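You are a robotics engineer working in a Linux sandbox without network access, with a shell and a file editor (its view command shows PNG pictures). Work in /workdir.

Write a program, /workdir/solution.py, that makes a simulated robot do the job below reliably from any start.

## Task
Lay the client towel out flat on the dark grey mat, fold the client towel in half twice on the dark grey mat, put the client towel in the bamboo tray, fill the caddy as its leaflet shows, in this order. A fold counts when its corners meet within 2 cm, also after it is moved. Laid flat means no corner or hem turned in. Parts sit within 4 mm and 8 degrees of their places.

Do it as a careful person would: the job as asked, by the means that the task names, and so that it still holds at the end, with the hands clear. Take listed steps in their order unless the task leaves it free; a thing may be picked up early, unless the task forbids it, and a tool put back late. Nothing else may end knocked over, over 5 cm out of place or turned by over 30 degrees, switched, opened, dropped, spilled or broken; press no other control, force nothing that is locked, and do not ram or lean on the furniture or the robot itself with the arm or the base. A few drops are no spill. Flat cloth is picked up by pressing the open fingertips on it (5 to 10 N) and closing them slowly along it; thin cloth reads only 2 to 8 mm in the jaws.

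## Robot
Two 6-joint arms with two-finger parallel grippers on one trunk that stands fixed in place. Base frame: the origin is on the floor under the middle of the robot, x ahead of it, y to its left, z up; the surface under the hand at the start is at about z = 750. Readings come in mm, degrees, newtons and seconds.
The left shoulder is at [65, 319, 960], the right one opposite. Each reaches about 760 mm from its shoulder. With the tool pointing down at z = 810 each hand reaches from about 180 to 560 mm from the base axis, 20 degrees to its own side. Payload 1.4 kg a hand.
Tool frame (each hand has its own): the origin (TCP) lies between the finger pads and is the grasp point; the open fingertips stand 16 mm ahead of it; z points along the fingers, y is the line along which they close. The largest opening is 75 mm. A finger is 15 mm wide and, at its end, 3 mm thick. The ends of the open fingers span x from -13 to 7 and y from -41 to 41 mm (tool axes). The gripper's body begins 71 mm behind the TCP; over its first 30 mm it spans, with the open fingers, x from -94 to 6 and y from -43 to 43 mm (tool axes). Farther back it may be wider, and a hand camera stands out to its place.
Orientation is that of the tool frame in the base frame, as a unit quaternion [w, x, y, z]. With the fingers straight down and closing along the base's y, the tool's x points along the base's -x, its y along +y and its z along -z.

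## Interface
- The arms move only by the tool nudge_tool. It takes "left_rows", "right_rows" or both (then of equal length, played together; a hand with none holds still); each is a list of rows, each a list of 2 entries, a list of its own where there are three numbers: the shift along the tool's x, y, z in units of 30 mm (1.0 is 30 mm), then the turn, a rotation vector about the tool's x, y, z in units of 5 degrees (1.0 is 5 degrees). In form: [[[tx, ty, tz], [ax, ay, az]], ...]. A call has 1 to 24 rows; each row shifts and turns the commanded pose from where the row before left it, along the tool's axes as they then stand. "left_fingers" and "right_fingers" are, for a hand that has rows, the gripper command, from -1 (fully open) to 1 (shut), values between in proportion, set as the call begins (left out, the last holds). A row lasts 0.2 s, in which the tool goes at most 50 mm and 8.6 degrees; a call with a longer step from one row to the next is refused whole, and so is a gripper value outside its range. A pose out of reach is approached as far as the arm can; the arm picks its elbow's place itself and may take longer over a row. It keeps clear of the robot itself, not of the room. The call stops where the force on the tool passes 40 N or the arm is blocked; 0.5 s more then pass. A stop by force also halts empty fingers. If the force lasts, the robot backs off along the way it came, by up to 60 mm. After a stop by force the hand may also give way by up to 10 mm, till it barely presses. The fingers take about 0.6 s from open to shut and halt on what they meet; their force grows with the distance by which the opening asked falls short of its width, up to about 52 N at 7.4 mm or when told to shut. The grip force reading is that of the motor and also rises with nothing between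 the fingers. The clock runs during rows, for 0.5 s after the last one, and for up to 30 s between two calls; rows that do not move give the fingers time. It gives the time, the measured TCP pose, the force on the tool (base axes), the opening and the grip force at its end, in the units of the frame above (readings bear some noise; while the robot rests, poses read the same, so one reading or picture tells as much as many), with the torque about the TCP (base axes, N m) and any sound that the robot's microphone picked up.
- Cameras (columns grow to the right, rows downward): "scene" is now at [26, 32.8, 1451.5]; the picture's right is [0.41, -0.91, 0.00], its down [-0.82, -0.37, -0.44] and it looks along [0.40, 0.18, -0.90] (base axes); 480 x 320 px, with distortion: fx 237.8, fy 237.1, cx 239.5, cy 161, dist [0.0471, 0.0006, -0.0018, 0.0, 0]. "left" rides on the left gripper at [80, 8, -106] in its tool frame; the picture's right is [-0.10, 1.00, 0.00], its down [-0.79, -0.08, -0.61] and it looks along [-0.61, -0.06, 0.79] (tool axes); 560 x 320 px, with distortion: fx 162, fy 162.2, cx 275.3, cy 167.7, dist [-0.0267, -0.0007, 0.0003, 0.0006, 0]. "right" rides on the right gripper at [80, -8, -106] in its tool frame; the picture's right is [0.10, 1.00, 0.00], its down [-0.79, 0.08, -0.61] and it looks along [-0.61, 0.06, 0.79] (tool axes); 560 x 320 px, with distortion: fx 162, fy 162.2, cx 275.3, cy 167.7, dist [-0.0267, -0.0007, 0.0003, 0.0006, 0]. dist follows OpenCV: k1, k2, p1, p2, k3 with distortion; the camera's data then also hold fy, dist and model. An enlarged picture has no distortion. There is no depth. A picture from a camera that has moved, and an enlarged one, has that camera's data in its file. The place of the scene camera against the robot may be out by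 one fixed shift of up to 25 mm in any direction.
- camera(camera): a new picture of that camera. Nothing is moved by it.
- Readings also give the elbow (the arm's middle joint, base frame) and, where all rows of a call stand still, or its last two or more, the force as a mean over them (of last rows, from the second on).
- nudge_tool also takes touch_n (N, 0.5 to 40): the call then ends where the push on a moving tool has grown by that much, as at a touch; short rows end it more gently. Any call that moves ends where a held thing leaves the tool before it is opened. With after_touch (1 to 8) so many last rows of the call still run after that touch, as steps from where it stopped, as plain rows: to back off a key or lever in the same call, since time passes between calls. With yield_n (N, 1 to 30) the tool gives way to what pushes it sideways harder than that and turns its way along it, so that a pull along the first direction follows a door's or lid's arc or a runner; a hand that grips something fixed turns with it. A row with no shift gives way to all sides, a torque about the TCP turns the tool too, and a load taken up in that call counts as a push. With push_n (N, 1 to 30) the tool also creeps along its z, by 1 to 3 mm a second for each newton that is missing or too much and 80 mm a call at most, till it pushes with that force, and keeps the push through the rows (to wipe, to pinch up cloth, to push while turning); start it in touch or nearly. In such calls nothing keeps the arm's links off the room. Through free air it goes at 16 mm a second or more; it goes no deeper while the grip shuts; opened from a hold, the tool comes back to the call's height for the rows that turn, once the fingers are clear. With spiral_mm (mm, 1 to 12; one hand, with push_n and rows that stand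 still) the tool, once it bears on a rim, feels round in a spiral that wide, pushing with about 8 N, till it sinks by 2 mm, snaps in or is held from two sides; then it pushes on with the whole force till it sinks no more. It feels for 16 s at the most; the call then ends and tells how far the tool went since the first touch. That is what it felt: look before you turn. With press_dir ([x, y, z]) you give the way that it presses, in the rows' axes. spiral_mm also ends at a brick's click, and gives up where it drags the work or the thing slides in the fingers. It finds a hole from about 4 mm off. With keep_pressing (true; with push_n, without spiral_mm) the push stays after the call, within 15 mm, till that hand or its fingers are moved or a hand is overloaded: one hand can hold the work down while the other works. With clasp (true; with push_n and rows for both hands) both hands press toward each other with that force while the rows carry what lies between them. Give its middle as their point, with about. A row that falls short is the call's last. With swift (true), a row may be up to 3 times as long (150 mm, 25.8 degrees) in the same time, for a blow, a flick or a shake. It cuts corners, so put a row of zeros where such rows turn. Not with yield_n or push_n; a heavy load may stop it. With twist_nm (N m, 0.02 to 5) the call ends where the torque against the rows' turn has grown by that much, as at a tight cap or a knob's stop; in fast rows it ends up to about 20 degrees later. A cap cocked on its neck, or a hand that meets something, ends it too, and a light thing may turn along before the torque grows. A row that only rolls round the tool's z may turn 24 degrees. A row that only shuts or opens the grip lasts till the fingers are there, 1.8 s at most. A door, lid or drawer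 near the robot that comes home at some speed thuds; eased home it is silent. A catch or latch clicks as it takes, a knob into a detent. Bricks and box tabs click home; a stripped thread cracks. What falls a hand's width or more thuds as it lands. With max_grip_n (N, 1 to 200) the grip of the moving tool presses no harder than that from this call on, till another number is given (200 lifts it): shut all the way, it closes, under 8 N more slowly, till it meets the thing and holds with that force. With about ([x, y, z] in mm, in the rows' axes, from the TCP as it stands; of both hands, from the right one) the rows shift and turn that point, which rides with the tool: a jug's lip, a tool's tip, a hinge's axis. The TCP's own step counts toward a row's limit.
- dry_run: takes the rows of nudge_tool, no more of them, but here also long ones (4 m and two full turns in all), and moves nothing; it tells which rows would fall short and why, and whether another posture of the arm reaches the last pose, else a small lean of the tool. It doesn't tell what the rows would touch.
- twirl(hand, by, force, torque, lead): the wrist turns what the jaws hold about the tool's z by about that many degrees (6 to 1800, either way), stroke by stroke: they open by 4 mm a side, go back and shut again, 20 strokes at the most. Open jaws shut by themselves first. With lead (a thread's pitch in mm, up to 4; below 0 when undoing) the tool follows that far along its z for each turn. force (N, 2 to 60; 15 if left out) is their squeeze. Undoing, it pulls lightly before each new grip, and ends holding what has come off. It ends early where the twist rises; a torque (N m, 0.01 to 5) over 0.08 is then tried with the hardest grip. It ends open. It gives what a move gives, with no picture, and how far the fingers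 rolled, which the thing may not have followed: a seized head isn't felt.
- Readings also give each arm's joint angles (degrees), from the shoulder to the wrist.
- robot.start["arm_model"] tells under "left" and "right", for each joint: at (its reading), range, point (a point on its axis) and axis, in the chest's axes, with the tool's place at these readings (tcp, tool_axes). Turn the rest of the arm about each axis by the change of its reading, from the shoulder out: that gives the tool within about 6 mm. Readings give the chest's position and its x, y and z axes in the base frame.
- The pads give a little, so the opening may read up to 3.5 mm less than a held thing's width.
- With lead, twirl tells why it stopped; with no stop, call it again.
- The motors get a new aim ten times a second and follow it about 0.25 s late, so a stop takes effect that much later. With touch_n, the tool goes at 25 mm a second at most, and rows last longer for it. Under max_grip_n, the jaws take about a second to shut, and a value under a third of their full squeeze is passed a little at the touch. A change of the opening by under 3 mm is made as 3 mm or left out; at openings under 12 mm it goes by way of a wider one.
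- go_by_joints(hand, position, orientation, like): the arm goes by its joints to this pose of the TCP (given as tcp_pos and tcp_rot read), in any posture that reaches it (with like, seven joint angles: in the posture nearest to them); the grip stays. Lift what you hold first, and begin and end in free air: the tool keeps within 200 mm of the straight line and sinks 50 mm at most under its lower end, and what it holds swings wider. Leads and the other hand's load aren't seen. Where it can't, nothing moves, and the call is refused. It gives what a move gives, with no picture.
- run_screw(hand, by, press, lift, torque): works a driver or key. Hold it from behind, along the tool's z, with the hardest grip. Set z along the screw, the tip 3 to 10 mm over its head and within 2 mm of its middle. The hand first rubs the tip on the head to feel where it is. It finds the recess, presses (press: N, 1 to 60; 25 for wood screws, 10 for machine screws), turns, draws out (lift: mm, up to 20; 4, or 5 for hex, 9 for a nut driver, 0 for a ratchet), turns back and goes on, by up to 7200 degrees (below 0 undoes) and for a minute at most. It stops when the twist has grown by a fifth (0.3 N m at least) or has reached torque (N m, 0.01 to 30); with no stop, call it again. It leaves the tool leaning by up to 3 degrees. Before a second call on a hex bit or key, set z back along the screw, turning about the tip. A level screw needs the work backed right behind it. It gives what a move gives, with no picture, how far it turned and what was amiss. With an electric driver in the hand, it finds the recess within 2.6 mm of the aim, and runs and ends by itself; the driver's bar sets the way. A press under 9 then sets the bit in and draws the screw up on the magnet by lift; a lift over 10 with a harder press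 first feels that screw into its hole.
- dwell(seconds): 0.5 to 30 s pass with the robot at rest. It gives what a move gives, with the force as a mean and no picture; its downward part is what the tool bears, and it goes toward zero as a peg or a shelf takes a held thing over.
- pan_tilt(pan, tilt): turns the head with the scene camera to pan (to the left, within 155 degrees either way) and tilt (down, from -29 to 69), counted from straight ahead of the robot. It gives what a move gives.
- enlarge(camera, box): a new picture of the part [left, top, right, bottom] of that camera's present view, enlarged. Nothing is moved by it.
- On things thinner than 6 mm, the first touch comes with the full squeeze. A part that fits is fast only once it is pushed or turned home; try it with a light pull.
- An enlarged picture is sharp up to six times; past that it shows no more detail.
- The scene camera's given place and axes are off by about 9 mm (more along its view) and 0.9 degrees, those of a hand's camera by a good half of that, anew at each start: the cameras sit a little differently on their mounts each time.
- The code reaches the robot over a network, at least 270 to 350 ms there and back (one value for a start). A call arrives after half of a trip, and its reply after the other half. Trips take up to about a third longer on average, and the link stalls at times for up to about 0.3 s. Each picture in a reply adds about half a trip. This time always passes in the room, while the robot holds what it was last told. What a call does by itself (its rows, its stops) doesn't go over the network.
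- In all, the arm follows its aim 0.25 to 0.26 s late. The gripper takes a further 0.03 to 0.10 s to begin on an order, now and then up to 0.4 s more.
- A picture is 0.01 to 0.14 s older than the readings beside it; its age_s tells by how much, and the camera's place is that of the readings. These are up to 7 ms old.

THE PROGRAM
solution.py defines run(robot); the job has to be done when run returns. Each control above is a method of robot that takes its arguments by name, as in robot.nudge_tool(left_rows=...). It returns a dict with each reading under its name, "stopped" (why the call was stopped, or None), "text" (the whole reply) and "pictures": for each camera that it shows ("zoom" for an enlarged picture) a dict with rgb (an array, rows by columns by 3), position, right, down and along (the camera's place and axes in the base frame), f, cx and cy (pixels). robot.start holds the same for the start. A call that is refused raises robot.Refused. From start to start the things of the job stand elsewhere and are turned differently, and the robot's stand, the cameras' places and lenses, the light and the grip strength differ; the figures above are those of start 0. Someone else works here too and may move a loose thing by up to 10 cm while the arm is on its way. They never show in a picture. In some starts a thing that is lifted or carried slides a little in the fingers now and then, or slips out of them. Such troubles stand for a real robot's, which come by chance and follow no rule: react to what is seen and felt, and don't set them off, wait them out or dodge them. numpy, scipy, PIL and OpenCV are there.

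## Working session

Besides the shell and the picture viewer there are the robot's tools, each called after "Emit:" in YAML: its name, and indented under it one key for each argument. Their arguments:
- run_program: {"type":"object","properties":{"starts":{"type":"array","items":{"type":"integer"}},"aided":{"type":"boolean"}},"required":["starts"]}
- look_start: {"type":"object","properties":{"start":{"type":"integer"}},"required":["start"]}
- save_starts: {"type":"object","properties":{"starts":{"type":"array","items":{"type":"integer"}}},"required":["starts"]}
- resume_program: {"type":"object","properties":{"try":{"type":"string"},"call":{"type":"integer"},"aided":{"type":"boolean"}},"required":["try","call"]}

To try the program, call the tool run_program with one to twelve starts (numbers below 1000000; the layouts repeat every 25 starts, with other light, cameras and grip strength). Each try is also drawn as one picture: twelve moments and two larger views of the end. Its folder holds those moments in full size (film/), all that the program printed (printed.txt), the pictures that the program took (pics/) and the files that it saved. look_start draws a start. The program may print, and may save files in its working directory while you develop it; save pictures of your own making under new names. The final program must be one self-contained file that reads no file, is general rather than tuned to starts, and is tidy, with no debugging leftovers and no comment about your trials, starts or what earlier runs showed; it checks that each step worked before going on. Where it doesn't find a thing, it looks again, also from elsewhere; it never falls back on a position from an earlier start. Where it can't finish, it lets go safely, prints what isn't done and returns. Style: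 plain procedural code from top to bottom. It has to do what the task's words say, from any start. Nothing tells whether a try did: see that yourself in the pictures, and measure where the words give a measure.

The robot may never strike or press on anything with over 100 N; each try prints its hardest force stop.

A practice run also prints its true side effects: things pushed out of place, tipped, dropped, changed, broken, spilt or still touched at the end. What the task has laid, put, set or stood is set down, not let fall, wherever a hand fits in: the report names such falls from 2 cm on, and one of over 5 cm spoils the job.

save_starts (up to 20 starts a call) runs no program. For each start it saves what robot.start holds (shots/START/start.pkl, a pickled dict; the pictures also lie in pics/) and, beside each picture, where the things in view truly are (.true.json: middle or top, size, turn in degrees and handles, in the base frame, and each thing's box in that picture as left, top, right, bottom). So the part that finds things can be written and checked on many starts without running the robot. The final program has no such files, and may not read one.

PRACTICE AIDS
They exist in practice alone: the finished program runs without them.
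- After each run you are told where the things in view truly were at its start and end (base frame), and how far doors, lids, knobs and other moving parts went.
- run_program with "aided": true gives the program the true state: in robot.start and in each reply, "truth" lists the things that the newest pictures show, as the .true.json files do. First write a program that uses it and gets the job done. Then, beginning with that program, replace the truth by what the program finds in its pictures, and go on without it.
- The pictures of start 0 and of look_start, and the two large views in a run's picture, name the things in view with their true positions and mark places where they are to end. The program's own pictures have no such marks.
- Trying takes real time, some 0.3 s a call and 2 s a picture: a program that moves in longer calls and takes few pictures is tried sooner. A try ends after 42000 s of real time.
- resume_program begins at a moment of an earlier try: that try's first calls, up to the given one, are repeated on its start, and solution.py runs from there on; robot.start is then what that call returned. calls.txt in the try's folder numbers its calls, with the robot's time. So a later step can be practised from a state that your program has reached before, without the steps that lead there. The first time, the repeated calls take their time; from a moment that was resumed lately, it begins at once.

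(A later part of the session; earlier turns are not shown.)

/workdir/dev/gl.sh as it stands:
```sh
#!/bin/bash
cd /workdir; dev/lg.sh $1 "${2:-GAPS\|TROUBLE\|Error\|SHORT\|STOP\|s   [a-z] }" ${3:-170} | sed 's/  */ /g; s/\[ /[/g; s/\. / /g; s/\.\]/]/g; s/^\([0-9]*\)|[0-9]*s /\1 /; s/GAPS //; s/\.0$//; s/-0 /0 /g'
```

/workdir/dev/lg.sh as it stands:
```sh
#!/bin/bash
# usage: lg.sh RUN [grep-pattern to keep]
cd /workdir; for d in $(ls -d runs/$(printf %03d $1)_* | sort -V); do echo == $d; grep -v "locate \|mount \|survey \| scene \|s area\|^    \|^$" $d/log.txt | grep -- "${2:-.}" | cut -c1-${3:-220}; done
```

```bash
cd /workdir; cat dev/hooks.py; cat dev/seg.sh; grep -n "" runs/064_start0/log.txt | grep -B14 -A6 "STOP" | cut -c1-260
```

```text
# ================================================================ dev hooks
import pickle, time, os, traceback
np.set_printoptions(precision=1, suppress=True, linewidth=200, legacy='1.25')
DEV = dict(calls=0, truth={}, t0=time.time())
def note(*a):
    a = [round(float(x), 2) if isinstance(x, (float, np.floating)) else x for x in a]
    with open('log.txt', 'a') as f: print('%d|%.0fs' % (DEV['calls'], S['reply']['time']), *a, file=f)
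    if a and isinstance(a[0], str) and a[0] == 'TROUBLE':
        DEV['troubles'] = DEV.get('troubles', 0) + 1
        if DEV['troubles'] > DEV.get('limit', 5): raise RuntimeError('too many troubles')
def record(control, arguments, reply):
    DEV['calls'] += 1
    if S['reply']['time'] > DEV.get('stop', 1e9): raise RuntimeError('time is up')
    for t in reply.get('truth') or []: DEV['truth'][t['name']] = t
    extra = [l for l in reply['text'].split('\n') if l and not l.startswith(('time', 'left', 'right', 'chest', 'head', 'stopped', 'stops so', 'scene', 'zoom', 'picture'))]
    if control not in ('camera', 'enlarge') and extra: note('TEXT', control, str(extra)[:300])
    if 'out of reach' in reply['text']: note('SHORT', [l[:250] for l in reply['text'].split('\n') if 'out of reach' in l])
    if reply.get('stopped') and 'as much as was asked' not in reply['stopped']: note('STOP', reply['stopped'][:200])
def keep(view):
    os.makedirs('v', exist_ok=True)
    view['id'] = DEV['calls']
    pickle.dump(dict(view={k: v for k, v in view.items() if k not in ('image', 'bare')}, truth=DEV['truth'], S=small_state()), open('v/%d.pkl' % DEV['calls'], 'wb'))
def small_state():
    s = {k: v for k, v in S.items() if k not in ('robot', 'error_fit')}
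    s['reply'] = {k: v for k, v in S['reply'].items() if k != 'pictures'}
    return s
def checkpoint(name):
    act('dwell', seconds=0.5)
    pickle.dump((small_state(), S['error_fit'], DEV), open('cp_%s.pkl' % name, 'wb')); note('CHECKPOINT', name, 'wall', int(time.time() - DEV['t0']))
def restore(robot, name):
    import glob
    best = None
    for f in glob.glob('/workdir/runs/*/cp_%s.pkl' % name):
        s, fit, d = pickle.load(open(f, 'rb'))
        e = sum(np.abs(np.subtract(s['reply'][k], robot.start[k])).sum() for k in ('left_tcp_pos', 'right_tcp_pos', 'time'))
        if best is None or e < best[0]: best = e, s, fit, d, f
    S.update(best[1], robot=robot, error_fit=best[2], reply=robot.start); DEV.update(best[3], t0=time.time()); note('restored', best[4], best[0])
    if 'stand' not in S: S["stand"] = np.mean([expected_error(hand, tool_pose([280, 200 * side, 800], 0))[0][0] for hand, side in SIDE.items()])
def true_frame():
    return flat_pose(S['mat'], 0) @ np.linalg.inv(flat_pose(DEV['truth']['dark grey mat']['top'][:2] + [0], 0))
def true_corners():
    return apply(true_frame(), DEV['truth']['client towel']['own_corners'])
def tw(tag):
    if 'client towel' in DEV['truth']:
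        C = true_corners()
        note('TOWEL', tag, C.round().astype(int).tolist(), 'open', DEV['truth']['client towel']['lies_open'], 'top', DEV['truth']['client towel']['top_z'], 'sides', length((C - np.roll(C, -1, 0))[:, :2]).round())
def save(tag, view, pts=None):
    m = np.ascontiguousarray(view['rgb'][..., ::-1])
    if pts is not None:
        for k, u in enumerate(project(view, at_height(np.reshape(pts, (-1, np.shape(pts)[-1])), 753) if np.shape(pts)[-1] == 2 else np.reshape(pts, (-1, 3)))):
            cv2.circle(m, (int(u[0]), int(u[1])), 2, (0, 0, 255))
    cv2.imwrite('s_%03d_%s.png' % (DEV['calls'], tag), m)
TN = {'base coat': 'base coat bottle', 'cherry polish': 'cherry polish bottle', 'top coat': 'top coat bottle', 'nail prep': 'nail prep bottle', 'brush': 'nail dusting brush', 'hand cream': 'hand cream tube', 'oil': 'small oil bottle'}
def tp(tag, name, T, score=0):
    m = apply(T, UP * height_of(name) / 2); t = DEV['truth'].get(TN[name])
    note(tag, name, score, m, 'tilt %.1f yaw %.0f' % (np.degrees(np.arccos(min(1, T[2, 2]))), heading(T[:3, 2])), *(['| err', m - apply(true_frame(), t['centre']), t['tilt']] if t else []))
def save_part(tag, view, name, T):
    save(tag, view, apply(T, silhouette(name, apply(np.linalg.inv(T), view["pose"][:3, 3]))[0][::8]))
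def result(name):
    t = DEV['truth']
    if t:
        act('camera', camera='left'); c = t['manicure caddy']
        note('RESULT', name, np.array(t[TN[name]]['centre']) - apply(flat_pose(c['centre'][:2] + [S['caddy'][2]], 0), at_height(HOLES[PARTS[name][3]], 0)) - UP * height_of(name) / 2, t[TN[name]]['tilt'], c['centre'])
def true_miss():
    t = DEV['truth']; name = DEV.get('part')
    if not t or not name or S.get('held') is None: return ''
    return '| true %s %s' % (np.array(t[TN[name]]['centre']) - apply(flat_pose(t['manicure caddy']['centre'][:2] + [S['caddy'][2]], HOLE_Z), at_height(HOLES[PARTS[name][3]], 0)) - (hand_pose('left') @ S['held'])[:3, 2] * height_of(name) / 2, t[TN[name]]['tilt'])
def restore_view(robot, run, i):
    d = pickle.load(open('/workdir/runs/%s/v/%d.pkl' % (run, i), 'rb'))
    S.update(dict(placed=set(), held=None, parts={}, heap=None)); S.update(d['S'], robot=robot, error_fit={}); DEV.update(calls=i, truth=d['truth'])
    for h in SIDE:
        if S['sightings'][h]:
            last = S['sightings'][h]; K = np.block([[wa @ error_covariance(a, b) @ wb.T for b, wb, _ in last] for a, wa, _ in last])
            S['error_fit'][h] = np.linalg.inv(K + np.eye(len(K))), np.concatenate([v for _, _, v in last])
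#!/bin/bash
# usage: seg.sh 22_13 from to [exclude]
cd /workdir; d=runs/$(printf %03d ${1%_*})_start${1#*_}; echo == $d; awk -F'|' "(\$1>=$2 && \$1<=$3)" $d/log.txt | grep -v "locate\|swinging\|hole scene\|rough\|${4:-xxxx}" | sed 's/  */ /g; s/\[ /[/g' | cut -c1-170
130:228|520s TOWEL tail [[403, 16, 755], [519, 307, 786], [499, 288, 972], [286, 187, 761]] open 0.33 top 998.0 sides [313.  28. 236. 207.]
131:228|520s SEEN 0.56 [([403, 18], 98), ([718, 366], 120), ([717, 421], 76), ([289, 205], 114)]
132:231|528s locate right [21.8  7.7 -1.9  0.   1.6  4.7] [ 0.3  0.6 -0.4  0.1 -0.   0. ] [100] 1
133:236|540s pinch right [407.1  37.8 766. ] [78.6  0.   0. ] [2.  0.1 3.2] [ 0.4 -0.7  1.1] shut [-2.3 -0.6  1. ] w 3.5
134:239|547s TOWEL sheet [[551, -55, 1014], [557, 296, 838], [548, 370, 1001], [503, 101, 786]] open 0.23 top 1027.0 sides [351.  75. 273. 163.]
135:255|580s TOWEL state [[304, -45, 762], [453, 310, 754], [207, 377, 756], [452, 86, 753]] open 0.54 top 776.0 sides [385. 255. 380. 198.]
136:255|580s SEEN 0.55 [([304, -44], 43), ([488, 104], 100), ([454, 311], 99), ([285, 415], 119), ([206, 377], 100)]
137:255|580s FLAT? [304.  -44.3 486.5 100.9 451.7 313.7 207.3 379.9] [233.3 215.6 253.1 435. ] [False, True, True, True] 54.09 68.28
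138:255|580s hems [(0.88, array([304., -44.]), array([454., 311.])), (0.64, array([488., 104.]), array([206., 377.])), (0.43, array([488., 104.]), array([285., 415.]))]
139:257|587s locate right [23.5  6.4  1.5 -0.1  1.5  4.5] [-1.9  0.7 -0.7  0.   0.   0.2] [50] 1
140:264|601s pinch right [309.7 -25.1 766. ] [73.4  0.   0. ] [ 0.9 -1.   3.5] [ 0.9 -1.   2.4] shut [-2.3 -0.5  2.1] w 4.3
141:266|607s locate left [16.4  8.6  1.3 -2.4  1.9  0.1] [ 0.9  0.4  1.4 -0.2  0.   0.1] [261] 3
142:271|622s pinch left [435.1 303.9 766. ] [22.3  0.   0. ] [-1.8 -0.8  2.1] [-2.1 -1.1  0.7] shut [-1.1 -1.3  1. ] w 2.7
143:274|631s TOWEL sheet [[565, 33, 1056], [571, 418, 1065], [592, 396, 786], [605, 20, 842]] open 0.16 top 1078.0 sides [385.  30. 376.  42.]
144:279|644s STOP stopped in row 1 (left hand): the force on the tool passed its limit at 58 N (the readings are from after the stop); the commanded pose is now the measured one
145:279|644s TROUBLE a move was stopped: stopped in row 1 (left hand): the force on the tool passed its limit at 58 N (the readings are from after the stop); the commanded pose is now the measured one
146:289|662s TOWEL state [[206, 46, 753], [227, 410, 756], [521, 404, 753], [479, 11, 753]] open 0.93 top 777.0 sides [365. 294. 395. 275.]
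147:289|662s SEEN 0.97 [([206, 46], 92), ([478, 14], 97), ([521, 404], 104), ([228, 411], 95)]
148:289|662s FLAT? [205.6  46.2 477.3  12.8 520.8 405.  228.4 412.1] [273.8 394.6 292.5 366.6] [True, True, True, True] 27.84 11.17
149:289|662s hems [(0.97, array([478.,  14.]), array([521., 404.])), (0.74, array([206.,  46.]), array([228., 411.]))]
150:292|670s locate right [22.3  8.4 -2.1  0.1  0.8  4.9] [-0.1 -0.5 -0.5  0.  -0.1  0. ] [95] 0
```

```bash
cd /workdir; dev/gl.sh 64 "GAPS \(fold\|tray\)\|FLAT [0-9]\|s FLAT " 150 | head -120; for s in 0 2 3 6 9; do echo "-- $s"; tail -8 runs/064_start$s/log.txt | cut -c1-200; done
```

```text
== runs/064_start0
411 fold1 [423 423] [15 23] [25 26] [-5 -378] z [3 15 13 3] max 401
450 fold2 [425 423] [22 15] [9 -7] [18 36] z [3 15 17 24] max 40
485 tray [473 -151] [-3 7] [2 4] [1 16] z [7 13 13 23] max 20
== runs/064_start1
== runs/064_start2
413 fold1 [374 449] [-18 14] [-5 11] [-11 -387] z [3 10 17 3] max 401
451 fold2 [381 455] [-30 15] [-35 11] [3 9] z [3 8 36 57] max 38
485 tray [420 -150] [-33 16] [-60 25] [18 -9] z [7 13 32 31] max 65
== runs/064_start3
== runs/064_start4
545 fold1 [476 455] [-12 10] [-2 17] [-13 -396] z [3 8 9 3] max 406
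== runs/064_start5
252 fold1 [440 437] [-15 17] [7 21] [-14 -398] z [3 9 4 4] max 415
292 fold2 [440 434] [-10 17] [21 -9] [-12 4] z [3 8 18 25] max 29
327 tray [460 -130] [-8 16] [19 -4] [-13 -10] z [7 12 20 28] max 33
== runs/064_start6
== runs/064_start9
461 fold1 [454 334] [-23 4] [0 14] [4 -398] z [3 8 16 3] max 403
501 fold2 [456 326] [-1 7] [17 8] [-41 26] z [3 8 28 30] max 49
534 tray [489 -236] [8 3] [7 7] [-30 20] z [7 13 15 24] max 42
== runs/064_start10
== runs/064_start11
== runs/064_start14
515 fold1 [486 473] [-23 11] [17 21] [-35 -395] z [3 10 13 3] max 405
554 fold2 [485 463] [-13 11] [15 -9] [-24 27] z [3 6 12 25] max 36
== runs/064_start16
282 fold1 [448 411] [9 31] [42 30] [-27 -385] z [3 21 3 3] max 417
320 fold2 [450 407] [14 30] [85 -14] [-49 19] z [3 16 38 31] max 86
353 tray [471 -148] [-9 24] [78 -4] [-62 7] z [7 13 31 31] max 78
-- 0
465|1045s locate right [17.9  3.6 -7.6  0.3 -2.9  3.6] [-1.2  1.2  3.6  0.2  0.1  0.3] [76] 2
474|1061s scoop [399.1 256.4] [158.3 217.2] 4.65 8.04 w 12.5
484|1084s TOWEL tray [[474, -135, 773], [473, -151, 757], [470, -144, 763], [476, -131, 763]] open 0.25 top 794.0 sides [16.  8. 14.  4.]
484|1084s SEEN 0.25 [([321, -306], 99), ([448, -335], 78), ([479, -138], 124), ([334, -124], 97)]
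485|1084s GAPS tray [ 473. -151.] [-3.  7.] [2. 4.] [ 1. 16.] z [ 7. 13. 13. 23.] max 20.0
485|1084s FRAME tray [ 396.  -220.4] [157.7 212.8] -10.45 [ 393.5 -233.7   86.3]
489|1093s CLOSE k3a 489 [ 479.1 -137.6]
492|1096s CLOSE k3b 492 [ 479.1 -137.6]
-- 2
465|1078s locate right [-25.8   2.7  -7.2  -1.    3.2  -0.5] [ 0.2  0.2 -0.2 -0.   0.1 -0. ] [116] 0
474|1095s scoop [322.5 281.7] [141.5 215. ] -4.29 3.82 w 12.2
484|1120s TOWEL tray [[378, -134, 782], [387, -134, 763], [420, -150, 757], [438, -159, 781]] open 0.24 top 802.0 sides [ 9. 37. 20. 65.]
484|1120s SEEN 0.24 [([294, -315], 103), ([415, -341], 78), ([446, -162], 116), ([417, -128], 133), ([306, -123], 97)]
485|1120s GAPS tray [ 420. -150.] [-33.  16.] [-60.  25.] [18. -9.] z [ 7. 13. 32. 31.] max 65.0
485|1120s FRAME tray [ 364.5 -229.3] [144.8 214.4] -7.12 [ 353.  -232.    88.3]
489|1129s CLOSE k3a 489 [ 444.3 -154.5]
492|1133s CLOSE k3b 492 [ 444.3 -154.5]
-- 3
                                 ~~~~~~~~~^^
  File "solution.py", line 1264, in make_room
    slide_tray(np.array([S["mat"][0], work_edge() - 50 - TRAY_SIZE[0] / 2, 90]))
    ~~~~~~~~~~^^^^^^^^^^^^^^^^^^^^^^^^^^^^^^^^^^^^^^^^^^^^^^^^^^^^^^^^^^^^^^^^^^
  File "solution.py", line 1258, in slide_tray
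    raise Failed("the tray could not be slid")
<run_path>.Failed: the tray could not be slid

-- 6
    shift([hand], 0, hold=2, width=min(75, opening(hand) + 16))
    ~~~~~^^^^^^^^^^^^^^^^^^^^^^^^^^^^^^^^^^^^^^^^^^^^^^^^^^^^^^
  File "solution.py", line 673, in shift
    return move({hand: shifted(S["goal"][hand], by) for hand in hands}, **options)
  File "solution.py", line 647, in move
    raise Failed("a move was stopped: " + reply["stopped"])
<run_path>.Failed: a move was stopped: stopped in row 1 (left hand): the force on the tool passed its limit at 50 N (the readings are from after the stop); the commanded pose is now the measured one

-- 9
514|1151s locate right [13.5 -7.6 -1.4 -0.9  3.2 -0.7] [-1.5  0.8  1.1  0.4  0.2  0.1] [85] 1
523|1167s scoop [390.3 140.9] [167.1 221.8] 6.3 5.38 w 8.0
533|1190s TOWEL tray [[459, -216, 774], [489, -236, 757], [497, -233, 763], [466, -209, 765]] open 0.29 top 785.0 sides [36.  9. 39. 10.]
533|1190s SEEN 0.29 [([324, -407], 100), ([476, -415], 100), ([494, -266], 128), ([485, -233], 126), ([457, -208], 131), ([322, -217], 95)]
534|1190s GAPS tray [ 489. -236.] [8. 3.] [7. 7.] [-30.  20.] z [ 7. 13. 15. 24.] max 42.0
534|1190s FRAME tray [ 408.2 -313.8] [172.3 213.4] 0.64 [ 390.4 -320.8   87. ]
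538|1198s CLOSE k3a 538 [ 468.  -211.4]
541|1201s CLOSE k3b 541 [ 468.  -211.4]
```

```bash
cd /workdir; sed -n '274,281p' runs/064_start0/calls.txt | cut -c1-420; echo; sed -n '196,203p' runs/064_start2/calls.txt | cut -c1-300;  echo; sed -n '108,114p' runs/064_start6/calls.txt | cut -c1-300; ls runs/064_start0 | head -80 | tr '\n' ' '
```

```text
274 631.7 s camera
275 637.5 s nudge_tool
276 639.8 s nudge_tool
277 641.0 s nudge_tool
278 642.7 s nudge_tool
279 644.0 s nudge_tool
280 645.6 s nudge_tool
281 648.4 s nudge_tool

196 471.1 s nudge_tool
197 473.4 s nudge_tool
198 474.8 s nudge_tool
199 476.1 s nudge_tool
200 477.9 s nudge_tool
201 479.2 s nudge_tool
202 480.9 s nudge_tool
203 483.6 s nudge_tool

108 222.4 s nudge_tool
109 223.7 s nudge_tool
110 225.0 s nudge_tool
111 226.3 s nudge_tool
112 228.0 s nudge_tool
113 229.4 s nudge_tool
114 231.2 s nudge_tool
calls.txt cp_flat0.pkl cp_room.pkl cp_stack0.pkl cp_strip0.pkl film film.png log.txt pics printed.txt s_059_sight.png s_069_held.png s_078_sight.png s_088_held.png s_137_state.png s_153_tail.png s_165_sheet.png s_181_state.png s_199_sheet.png s_214_state.png s_228_tail.png s_239_sheet.png s_255_state.png s_274_sheet.png s_289_state.png s_308_sheet.png s_324_state.png s_345_sheet.png s_361_state.png s_384_sheet.png s_389_midright.png s_391_midleft.png s_397_laidright.png s_399_laidleft.png s_410_fold1.png s_416_k1la.png s_419_k1lb.png s_430_ppleft.png s_433_midleft.png s_443_opleft.png s_449_fold2.png s_455_k2a.png s_458_k2b.png s_484_tray.png s_489_k3a.png s_492_k3b.png solution.py v 
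```

```bash
cd /workdir; cat dev/grid.py dev/m.sh dev/mont.py; dev/gl.sh 64 "ENDS1\|f1mid\|GAPS fold1\|TOWEL FLAT" 190
```

```text
import sys,glob,cv2,numpy as np,os
run=int(sys.argv[1]); sc=float(sys.argv[2]); tags=sys.argv[3].split(','); skip=int(sys.argv[4]) if len(sys.argv)>4 else 0
if os.path.exists('my/a.png'): os.remove('my/a.png')
R=[]
for d in sorted(glob.glob('runs/%03d_*'%run),key=lambda d:int(d.split('start')[1])):
    if len(sys.argv)>5 and d.split('start')[1] not in sys.argv[5].split(','): continue
    F=sorted((f for f in glob.glob(d+'/s_*.png') if os.path.basename(f).split('_',2)[2][:-4] in tags),key=lambda f:int(os.path.basename(f).split('_')[1]))[skip:]; row=[]
    for f in F:
        m=cv2.resize(cv2.imread(f),(int(480*sc),int(320*sc)),interpolation=cv2.INTER_AREA); cv2.putText(m,d.split('start')[1]+' '+os.path.basename(f)[2:-4],(2,11),0,.4,(0,0,255)); row.append(m)
    if row: R.append(row)
n=max(map(len,R)); Z=R[0][0]*0; R=[np.hstack(r+[Z]*(n-len(r))) for r in R]
k=max(1,1900//R[0].shape[1]); k=min(k,len(R)); R+=[R[0]*0]*(-len(R)%k)
cv2.imwrite('my/a.png',np.vstack([np.hstack(R[i:i+k]) for i in range(0,len(R),k)]))
#!/bin/bash
# usage: m.sh cols scale files...
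cd /workdir; c=$1; s=$2; shift; shift; python3 dev/mont.py my/a.png $c "$@" && python3 -c "
import cv2; m=cv2.imread('my/a.png'); cv2.imwrite('my/a.png',cv2.resize(m,None,fx=$s,fy=$s,interpolation=cv2.INTER_AREA))"
import sys,cv2,numpy as np,glob
import os
if os.path.exists(sys.argv[1]): os.remove(sys.argv[1])
out=sys.argv[1]; cols=int(sys.argv[2]); fs=sys.argv[3:]
ims=[cv2.imread(f) for f in fs]
h=max(i.shape[0] for i in ims); w=max(i.shape[1] for i in ims)
rows=(len(ims)+cols-1)//cols
M=np.zeros((rows*h,cols*w,3),np.uint8)
for k,(i,f) in enumerate(zip(ims,fs)):
    r,c=divmod(k,cols); M[r*h:r*h+i.shape[0],c*w:c*w+i.shape[1]]=i
    cv2.putText(M,f.replace('runs/','').replace('/pics','').replace('.png','')[-28:],(c*w+3,r*h+12),0,0.42,(0,0,255),1)
cv2.imwrite(out,M)
== runs/064_start0
361 TOWEL FLAT [[261, 51, 761], [225, 433, 753], [499, 461, 753], [554, 67, 755]] open 0.97 top 763.0 sides [384 275 398 293]
391 ENDS1 {'right': -173.77906926960796, 'left': 178.18409996106325} [431.1 35.7] [448 422.5]
392 f1mid [423 424] [-137 12] [-113 12] [-8 -389] z [3 96 85 3] max 421
411 fold1 [423 423] [15 23] [25 26] [-5 -378] z [3 15 13 3] max 401
== runs/064_start1
== runs/064_start2
363 TOWEL FLAT [[463, 58, 753], [446, 450, 753], [192, 436, 756], [208, 48, 762]] open 0.93 top 765.0 sides [392 254 388 255]
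393 ENDS1 {'right': -177.90642950860502, 'left': 181.94123270464277} [396.1 57.1] [382.2 448.2]
394 f1mid [365 447] [-116 -9] [-140 8] [14 -393] z [3 67 93 3] max 405
413 fold1 [374 449] [-18 14] [-5 11] [-11 -387] z [3 10 17 3] max 401
== runs/064_start3
== runs/064_start4
495 TOWEL FLAT [[549, 74, 753], [516, 469, 753], [231, 438, 758], [262, 49, 763]] open 0.99 top 763.0 sides [396 287 390 288]
526 ENDS1 {'right': -172.4108309373882, 'left': 178.2486486775775} [469 61.4] [461.6 454.7]
527 f1mid [462 454] [-174 -14] [-194 2] [8 -397] z [3 81 83 3] max 437
545 fold1 [476 455] [-12 10] [-2 17] [-13 -396] z [3 8 9 3] max 406
== runs/064_start5
199 TOWEL FLAT [[496, 22, 755], [492, 421, 753], [207, 418, 759], [199, 32, 761]] open 0.99 top 763.0 sides [399 285 386 297]
230 ENDS1 {'right': -179.98459076113502, 'left': 179.8123571736115} [436.1 36.8] [427 429.5]
231 f1mid [429 430] [-167 -1] [-191 -3] [11 -394] z [3 87 96 3] max 436
252 fold1 [440 437] [-15 17] [7 21] [-14 -398] z [3 9 4 4] max 415
== runs/064_start6
== runs/064_start9
413 TOWEL FLAT [[230, -59, 753], [233, 324, 755], [524, 332, 753], [520, -65, 753]] open 0.99 top 758.0 sides [383 291 397 290]
441 ENDS1 {'right': -180.08471506328945, 'left': 179.48442416156342} [457.8 -63.2] [440.6 333.1]
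442 f1mid [443 333] [-154 -14] [-167 10] [15 -397] z [3 80 75 3] max 419
461 fold1 [454 334] [-23 4] [0 14] [4 -398] z [3 8 16 3] max 403
== runs/064_start10
== runs/064_start11
== runs/064_start14
464 TOWEL FLAT [[515, 53, 753], [515, 448, 753], [232, 455, 757], [222, 68, 758]] open 0.99 top 760.0 sides [395 283 387 294]
494 ENDS1 {'right': -172.68503586371412, 'left': 177.281269409978} [464.3 75.7] [459.8 469.8]
495 f1mid [461 468] [-183 -16] [-186 -4] [10 -394] z [3 82 108 3] max 435
515 fold1 [486 473] [-23 11] [17 21] [-35 -395] z [3 10 13 3] max 405
== runs/064_start16
234 TOWEL FLAT [[245, 34, 753], [239, 420, 753], [530, 416, 774], [542, 32, 753]] open 0.99 top 774.0 sides [386 291 383 297]
261 ENDS1 {'right': -174.07309403527037, 'left': 179.78504412118582} [451.9 23 ] [459.3 412.1]
262 f1mid [441 410] [-152 -2] [-135 21] [-5 -389] z [3 106 86 3] max 414
282 fold1 [448 411] [9 31] [42 30] [-27 -385] z [3 21 3 3] max 417
```

```bash
cd /workdir; python3 dev/grid.py 64 0.62 midright,midleft,laidright,laidleft,fold1,fold2 0 0,2,5,9,14,16
```

```text
(no output)
```

View /workdir/my/a.png

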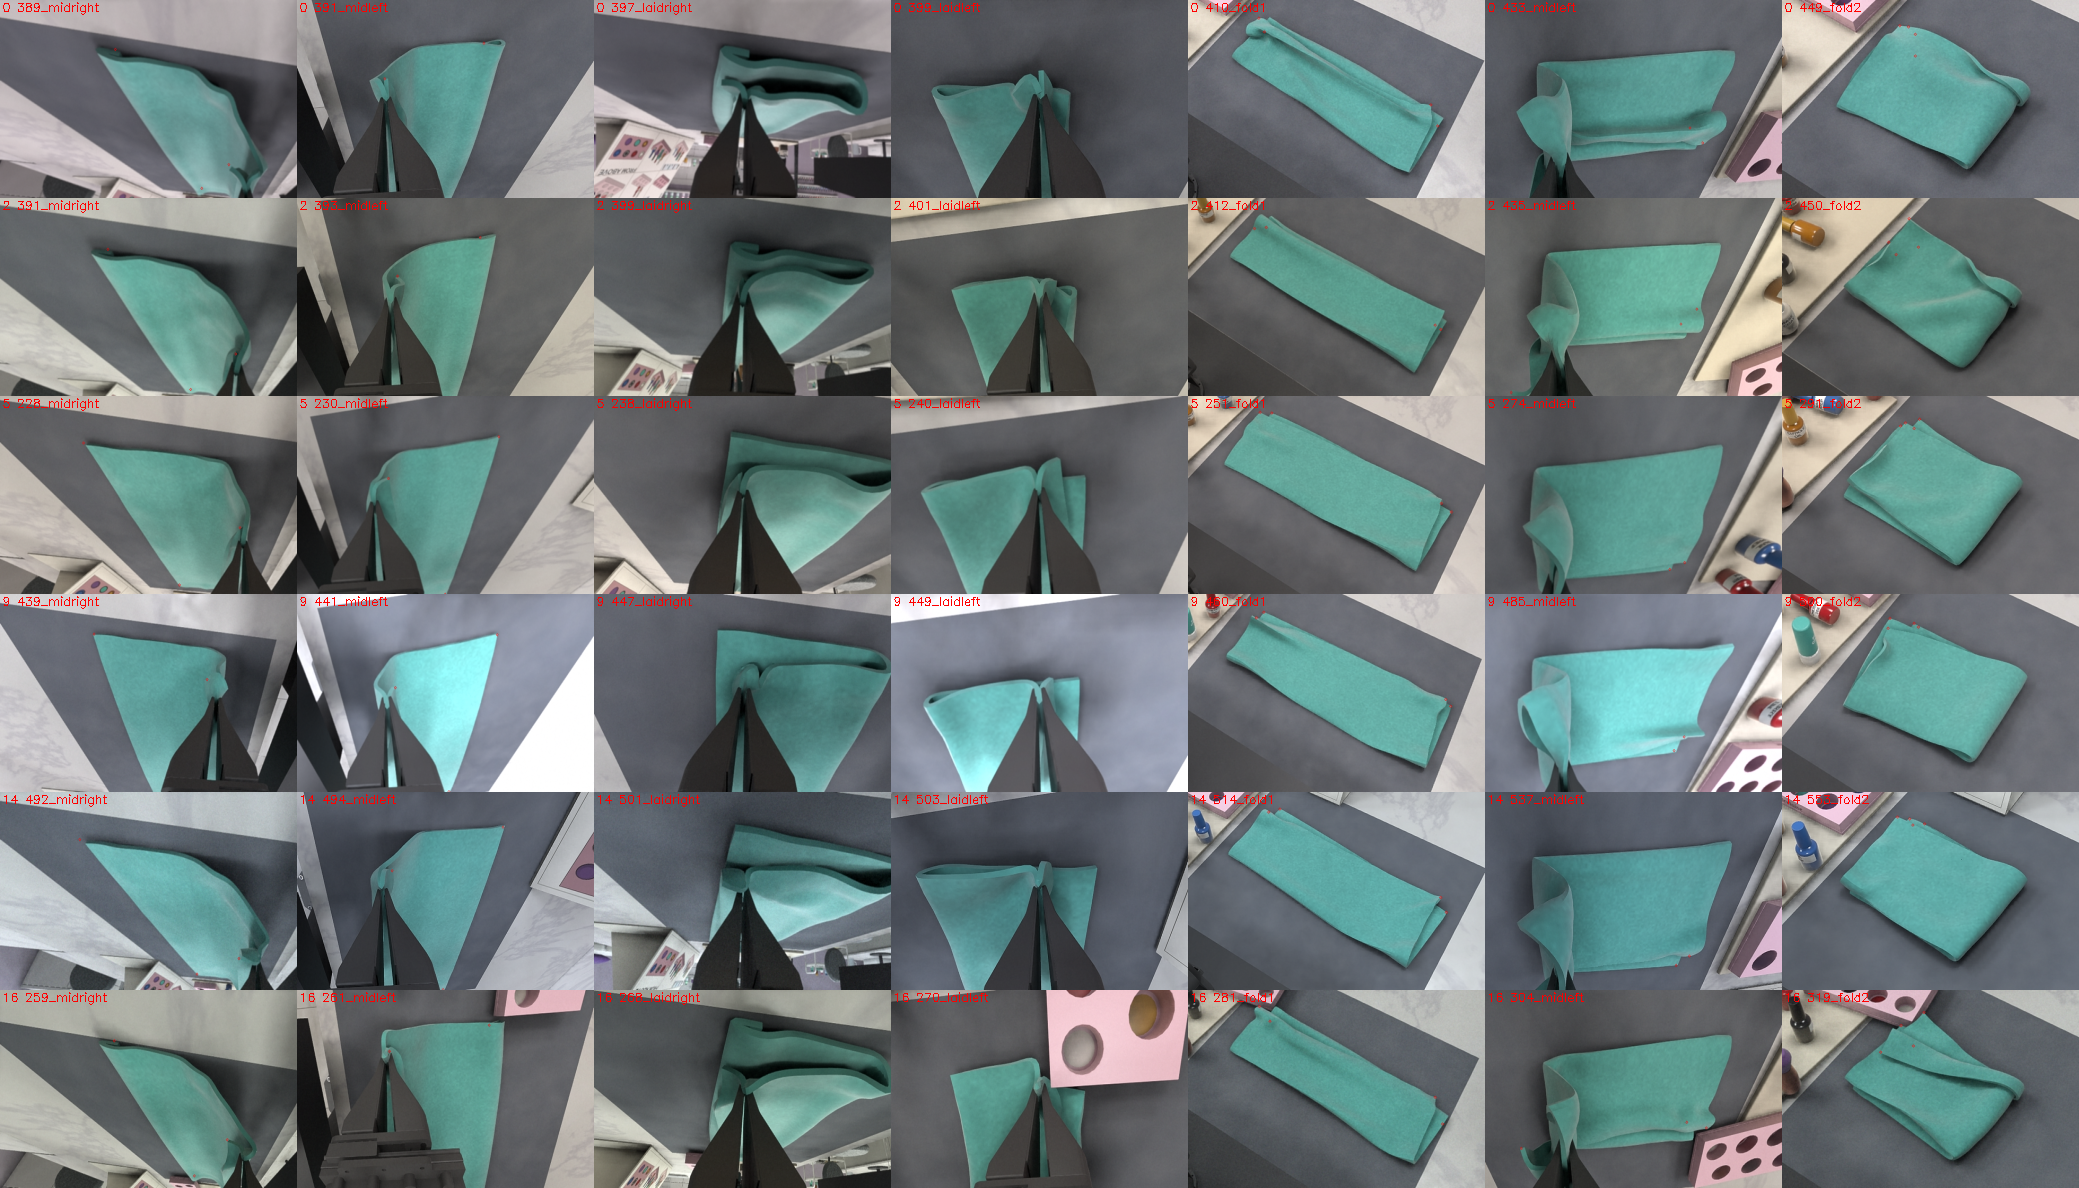

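```bash
cd /workdir; python3 dev/grid.py 64 0.36 state 0
```

```text
(no output)
```

View /workdir/my/a.png

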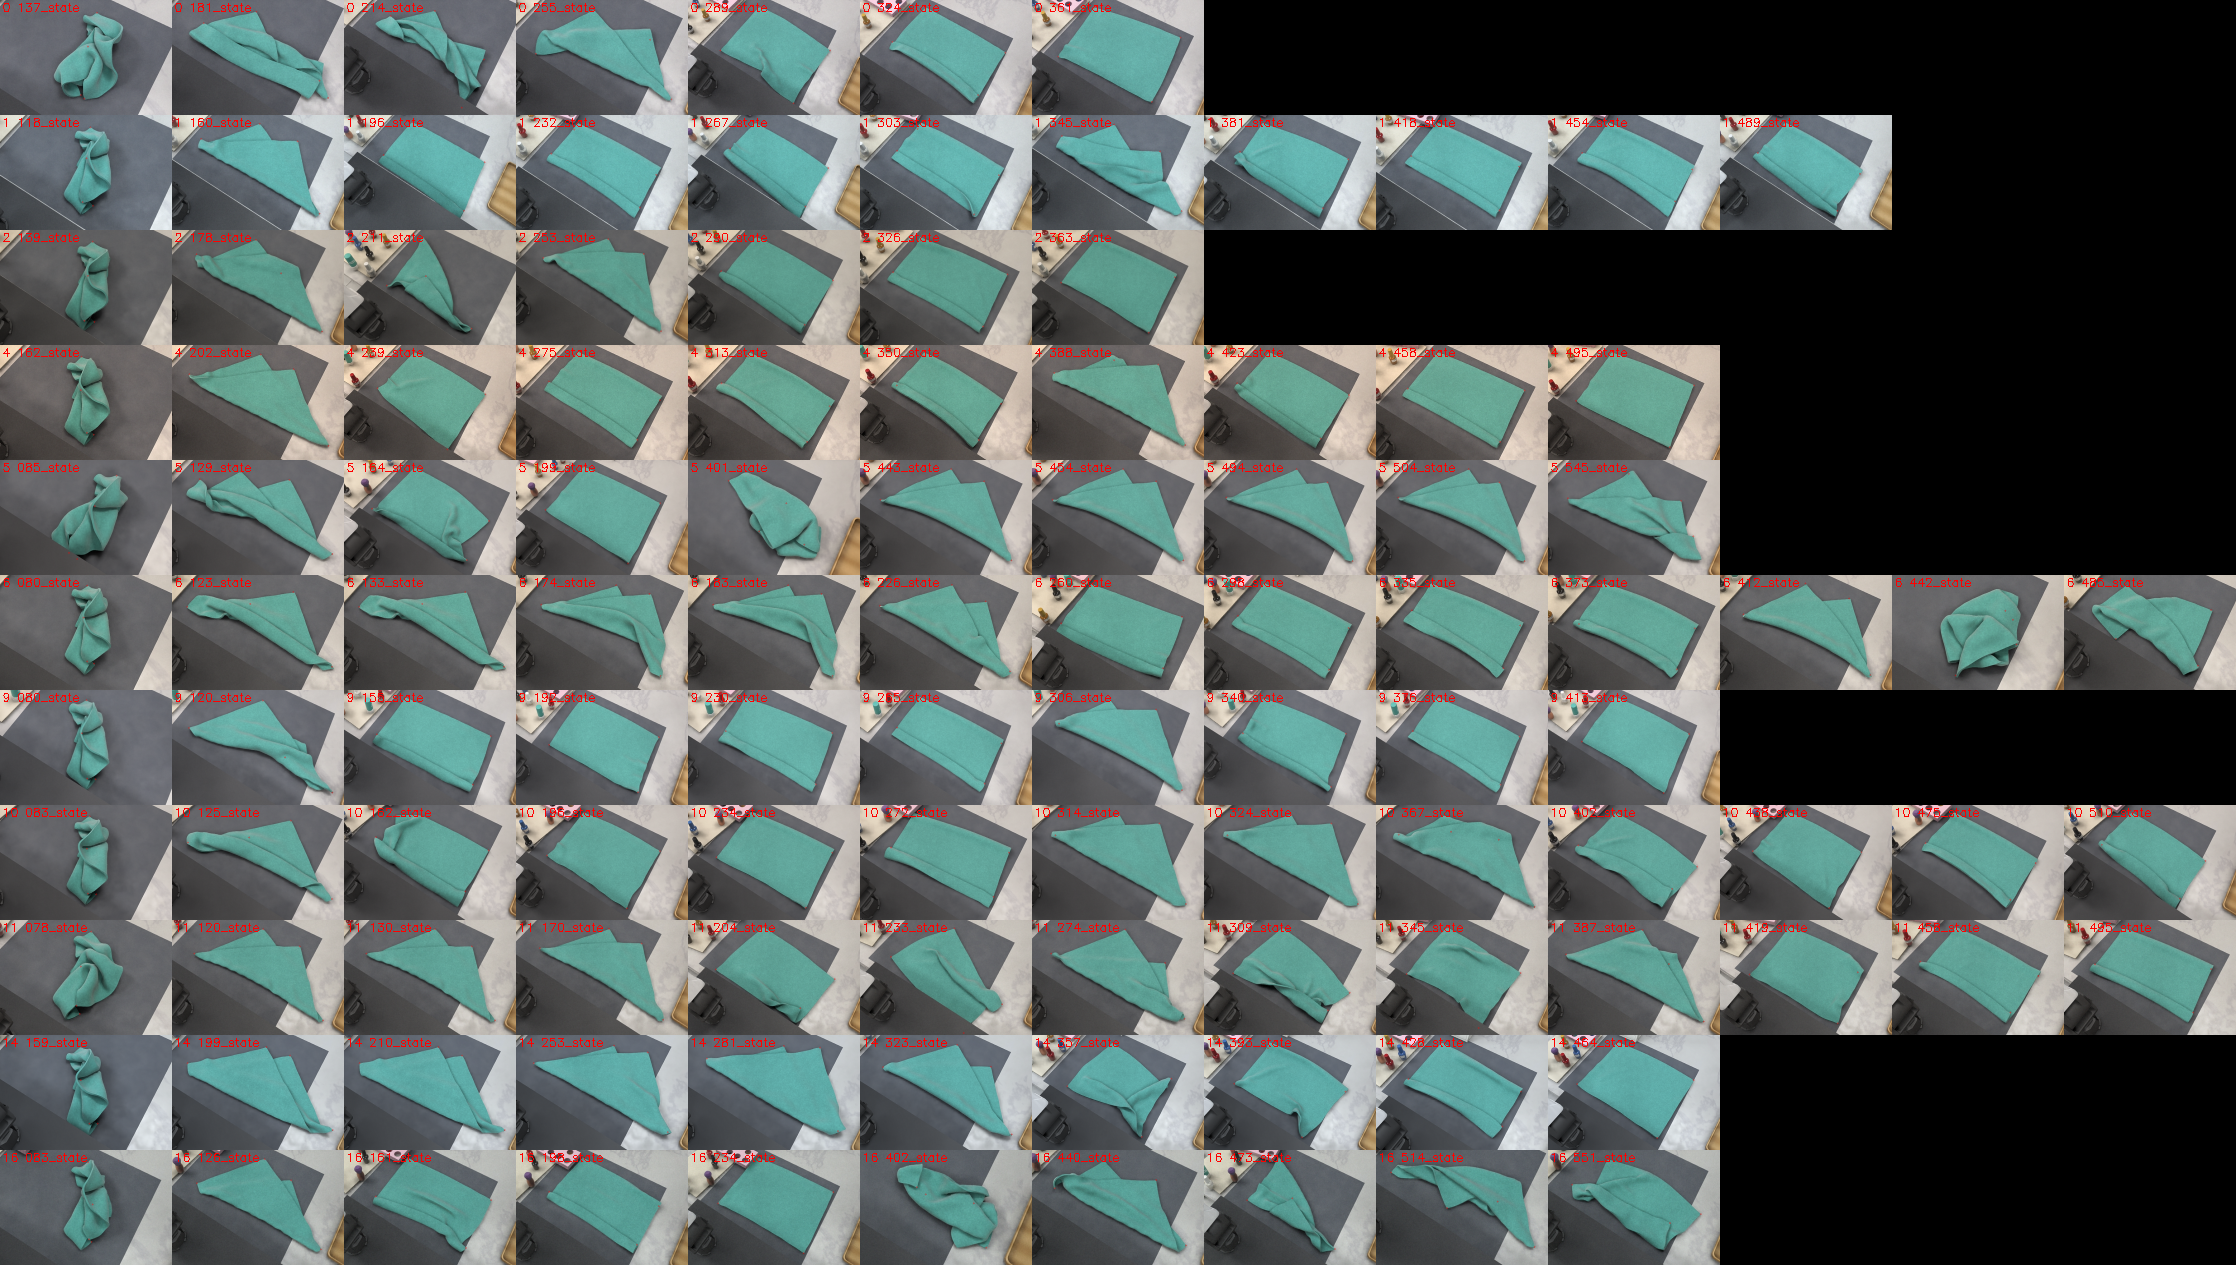

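```bash
cd /workdir; for s in 1 4 9 10; do grep "TOWEL state" runs/064_start$s/log.txt | sed 's/.*open/open/' | tr '\n' ';' | sed 's/  */ /g'; echo; done; grep -h "pinch" runs/064_start9/log.txt | cut -c1-170 | sed 's/  */ /g' | tail -12; cat dev/p5_old2.txt | sed -n '/def fold_lengthwise/,/^def fold_cross/p' | head -40; nproc
```

```text
open 0.19 top 850.0 sides [136. 107. 241. 26.];open 0.56 top 780.0 sides [387. 237. 368. 263.];open 0.87 top 781.0 sides [389. 219. 391. 228.];open 0.75 top 769.0 sides [393. 152. 392. 145.];open 0.8 top 774.0 sides [395. 180. 387. 189.];open 0.74 top 791.0 sides [378. 138. 389. 188.];open 0.52 top 783.0 sides [372. 205. 370. 202.];open 0.8 top 784.0 sides [396. 170. 379. 223.];open 0.82 top 768.0 sides [385. 184. 396. 194.];open 0.74 top 771.0 sides [395. 164. 394. 147.];open 0.78 top 775.0 sides [386. 175. 394. 177.];
open 0.18 top 846.0 sides [136. 116. 252. 18.];open 0.56 top 780.0 sides [376. 267. 366. 273.];open 0.97 top 770.0 sides [396. 260. 388. 291.];open 0.8 top 775.0 sides [390. 178. 397. 185.];open 0.74 top 774.0 sides [392. 166. 389. 165.];open 0.74 top 773.0 sides [380. 183. 394. 170.];open 0.57 top 771.0 sides [368. 225. 383. 292.];open 0.86 top 771.0 sides [398. 213. 387. 219.];open 0.89 top 768.0 sides [394. 218. 398. 236.];open 0.99 top 763.0 sides [396. 287. 390. 288.];
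open 0.18 top 845.0 sides [136. 115. 249. 23.];open 0.46 top 795.0 sides [360. 288. 328. 158.];open 0.87 top 787.0 sides [382. 227. 395. 223.];open 0.97 top 768.0 sides [398. 297. 387. 263.];open 0.84 top 770.0 sides [383. 189. 398. 229.];open 0.8 top 767.0 sides [396. 170. 392. 190.];open 0.56 top 782.0 sides [372. 221. 380. 287.];open 0.85 top 772.0 sides [387. 202. 396. 238.];open 0.87 top 769.0 sides [398. 213. 391. 229.];open 0.99 top 758.0 sides [383. 291. 397. 290.];
open 0.17 top 839.0 sides [134. 111. 248. 23.];open 0.41 top 786.0 sides [302. 197. 348. 278.];open 0.72 top 781.0 sides [384. 121. 375. 182.];open 0.95 top 769.0 sides [380. 275. 398. 283.];open 0.92 top 766.0 sides [398. 248. 386. 254.];open 0.77 top 773.0 sides [393. 158. 394. 179.];open 0.6 top 776.0 sides [370. 242. 373. 285.];open 0.6 top 776.0 sides [370. 242. 373. 285.];open 0.52 top 783.0 sides [338. 174. 332. 226.];open 0.75 top 771.0 sides [398. 218. 383. 135.];open 0.95 top 767.0 sides [385. 268. 396. 279.];open 0.75 top 772.0 sides [396. 172. 389. 180.];open 0.79 top 781.0 sides [373. 213. 394. 190.];
247|550s pinch left [456.7 331.5 766. ] [-84.2 0. 0. ] [-0.6 -0.5 6.4] [-0.9 0.4 5.3] shut [-1.3 2.1 5.3] w 5.2
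272|618s pinch left [492.1 312.4 766. ] [-111.7 0. 0. ] [-1.9 1.4 5.4] [-2.5 2. 3.7] shut [-6. 4.5 4.5] w 6.3
287|660s pinch right [336.6 -47.2 766. ] [50.6 0. 0. ] [-0.1 -0.7 2.5] [-0.2 -0.7 1.1] shut [-0.2 -0.3 1.2] w 5.2
313|717s pinch right [505.8 34.3 765. ] [-9.7 19.7 -3.4] [-0.3 1.1 4.9] [-2. 0.5 1.9] shut [0.4 0. 1.5] w 6.3
321|738s pinch left [290.4 306.4 766. ] [-63.3 0. 0. ] [-2. 0.1 0.5] [-2.3 0.2 0.1] shut [-0.9 0.5 -0.1] w 4.5
349|802s pinch right [462.6 -28.2 766. ] [94.5 0. 0. ] [ 0. -0.6 4.4] [-0.3 -0.6 2.9] shut [ 1.2 -2. 2.7] w 3.8
357|824s pinch left [433.8 327.2 766. ] [-85.5 0. 0. ] [ 0.2 -0.1 6.3] [-0.3 0.2 4.3] shut [3.6 0.7 5.1] w 3.8
386|889s pinch right [493.1 -53.4 766. ] [90.9 0. 0. ] [1.5 1.6 6. ] [1.5 0.8 2.8] shut [ 0.9 -1.8 2.9] w 4.2
394|911s pinch left [488. 305.4 766. ] [-89.1 0. 0. ] [-0.3 0.6 6.8] [-0.7 0.6 4.9] shut [-1.8 1.9 5.4] w 4.2
424|979s pinch right [495. -43.7 766. ] [89.5 0. 0. ] [-0.9 -1.6 6.4] [-1.7 -2. 2.4] shut [-0.3 -4. 2.2] w 4.9
433|1002s pinch left [500.1 312. 766. ] [-90.5 0. 0. ] [-2.4 1.5 7. ] [-2.9 1.5 5.1] shut [-0.1 3.8 5.3] w 3.8
479|1087s pinch left [385.4 -39.2 766. ] [ 0.6 -0. 4. ] [-0.4 1. 8.3] [-1. 0.8 6.6] shut [-3.1 2.1 6.7] w 8.4
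def fold_lengthwise(middles):
    """Lift the towel by the middles of its short hems, so that its halves hang together, and lay it down open side first."""
    along = unit(middles[1] - middles[0])
    points = middles + 22 * np.array([along, -along])
    lasts = take_both(points, [heading(along)] * 2, across_mat(50, 22, length(points[1] - points[0])), 60, 0)
    lay_out(lasts, 130, (-210, DEV.get("side", 0)))
    let_go(list(lasts), 50)


def end_of(towel, sign, aside):
    """A point on the right (sign -1) or left (1) end of the folded towel, some way in from its open side; and its yaw."""
    outline = towel["outline"]
    corner = outline[np.argmax(outline @ [-1, sign])]
    edge = outline[(abs(outline[:, 0] - corner[0]) < 25) & (abs(sign * (corner[1] - outline[:, 1]) - 70) < 50)]
    slope, base = np.polyfit(edge[:, 1], edge[:, 0], 1)
    yaw = -np.degrees(np.arctan(slope))
    axes = direction(yaw + np.array([0, 90]))
    local, depth = outline @ axes, base * axes[0, 0] + aside
    return axes @ [depth, sign * (sign * local[abs(local[:, 0] - depth + 15) < 25, 1]).max()], yaw


def fold_crosswise(strip):
2
```

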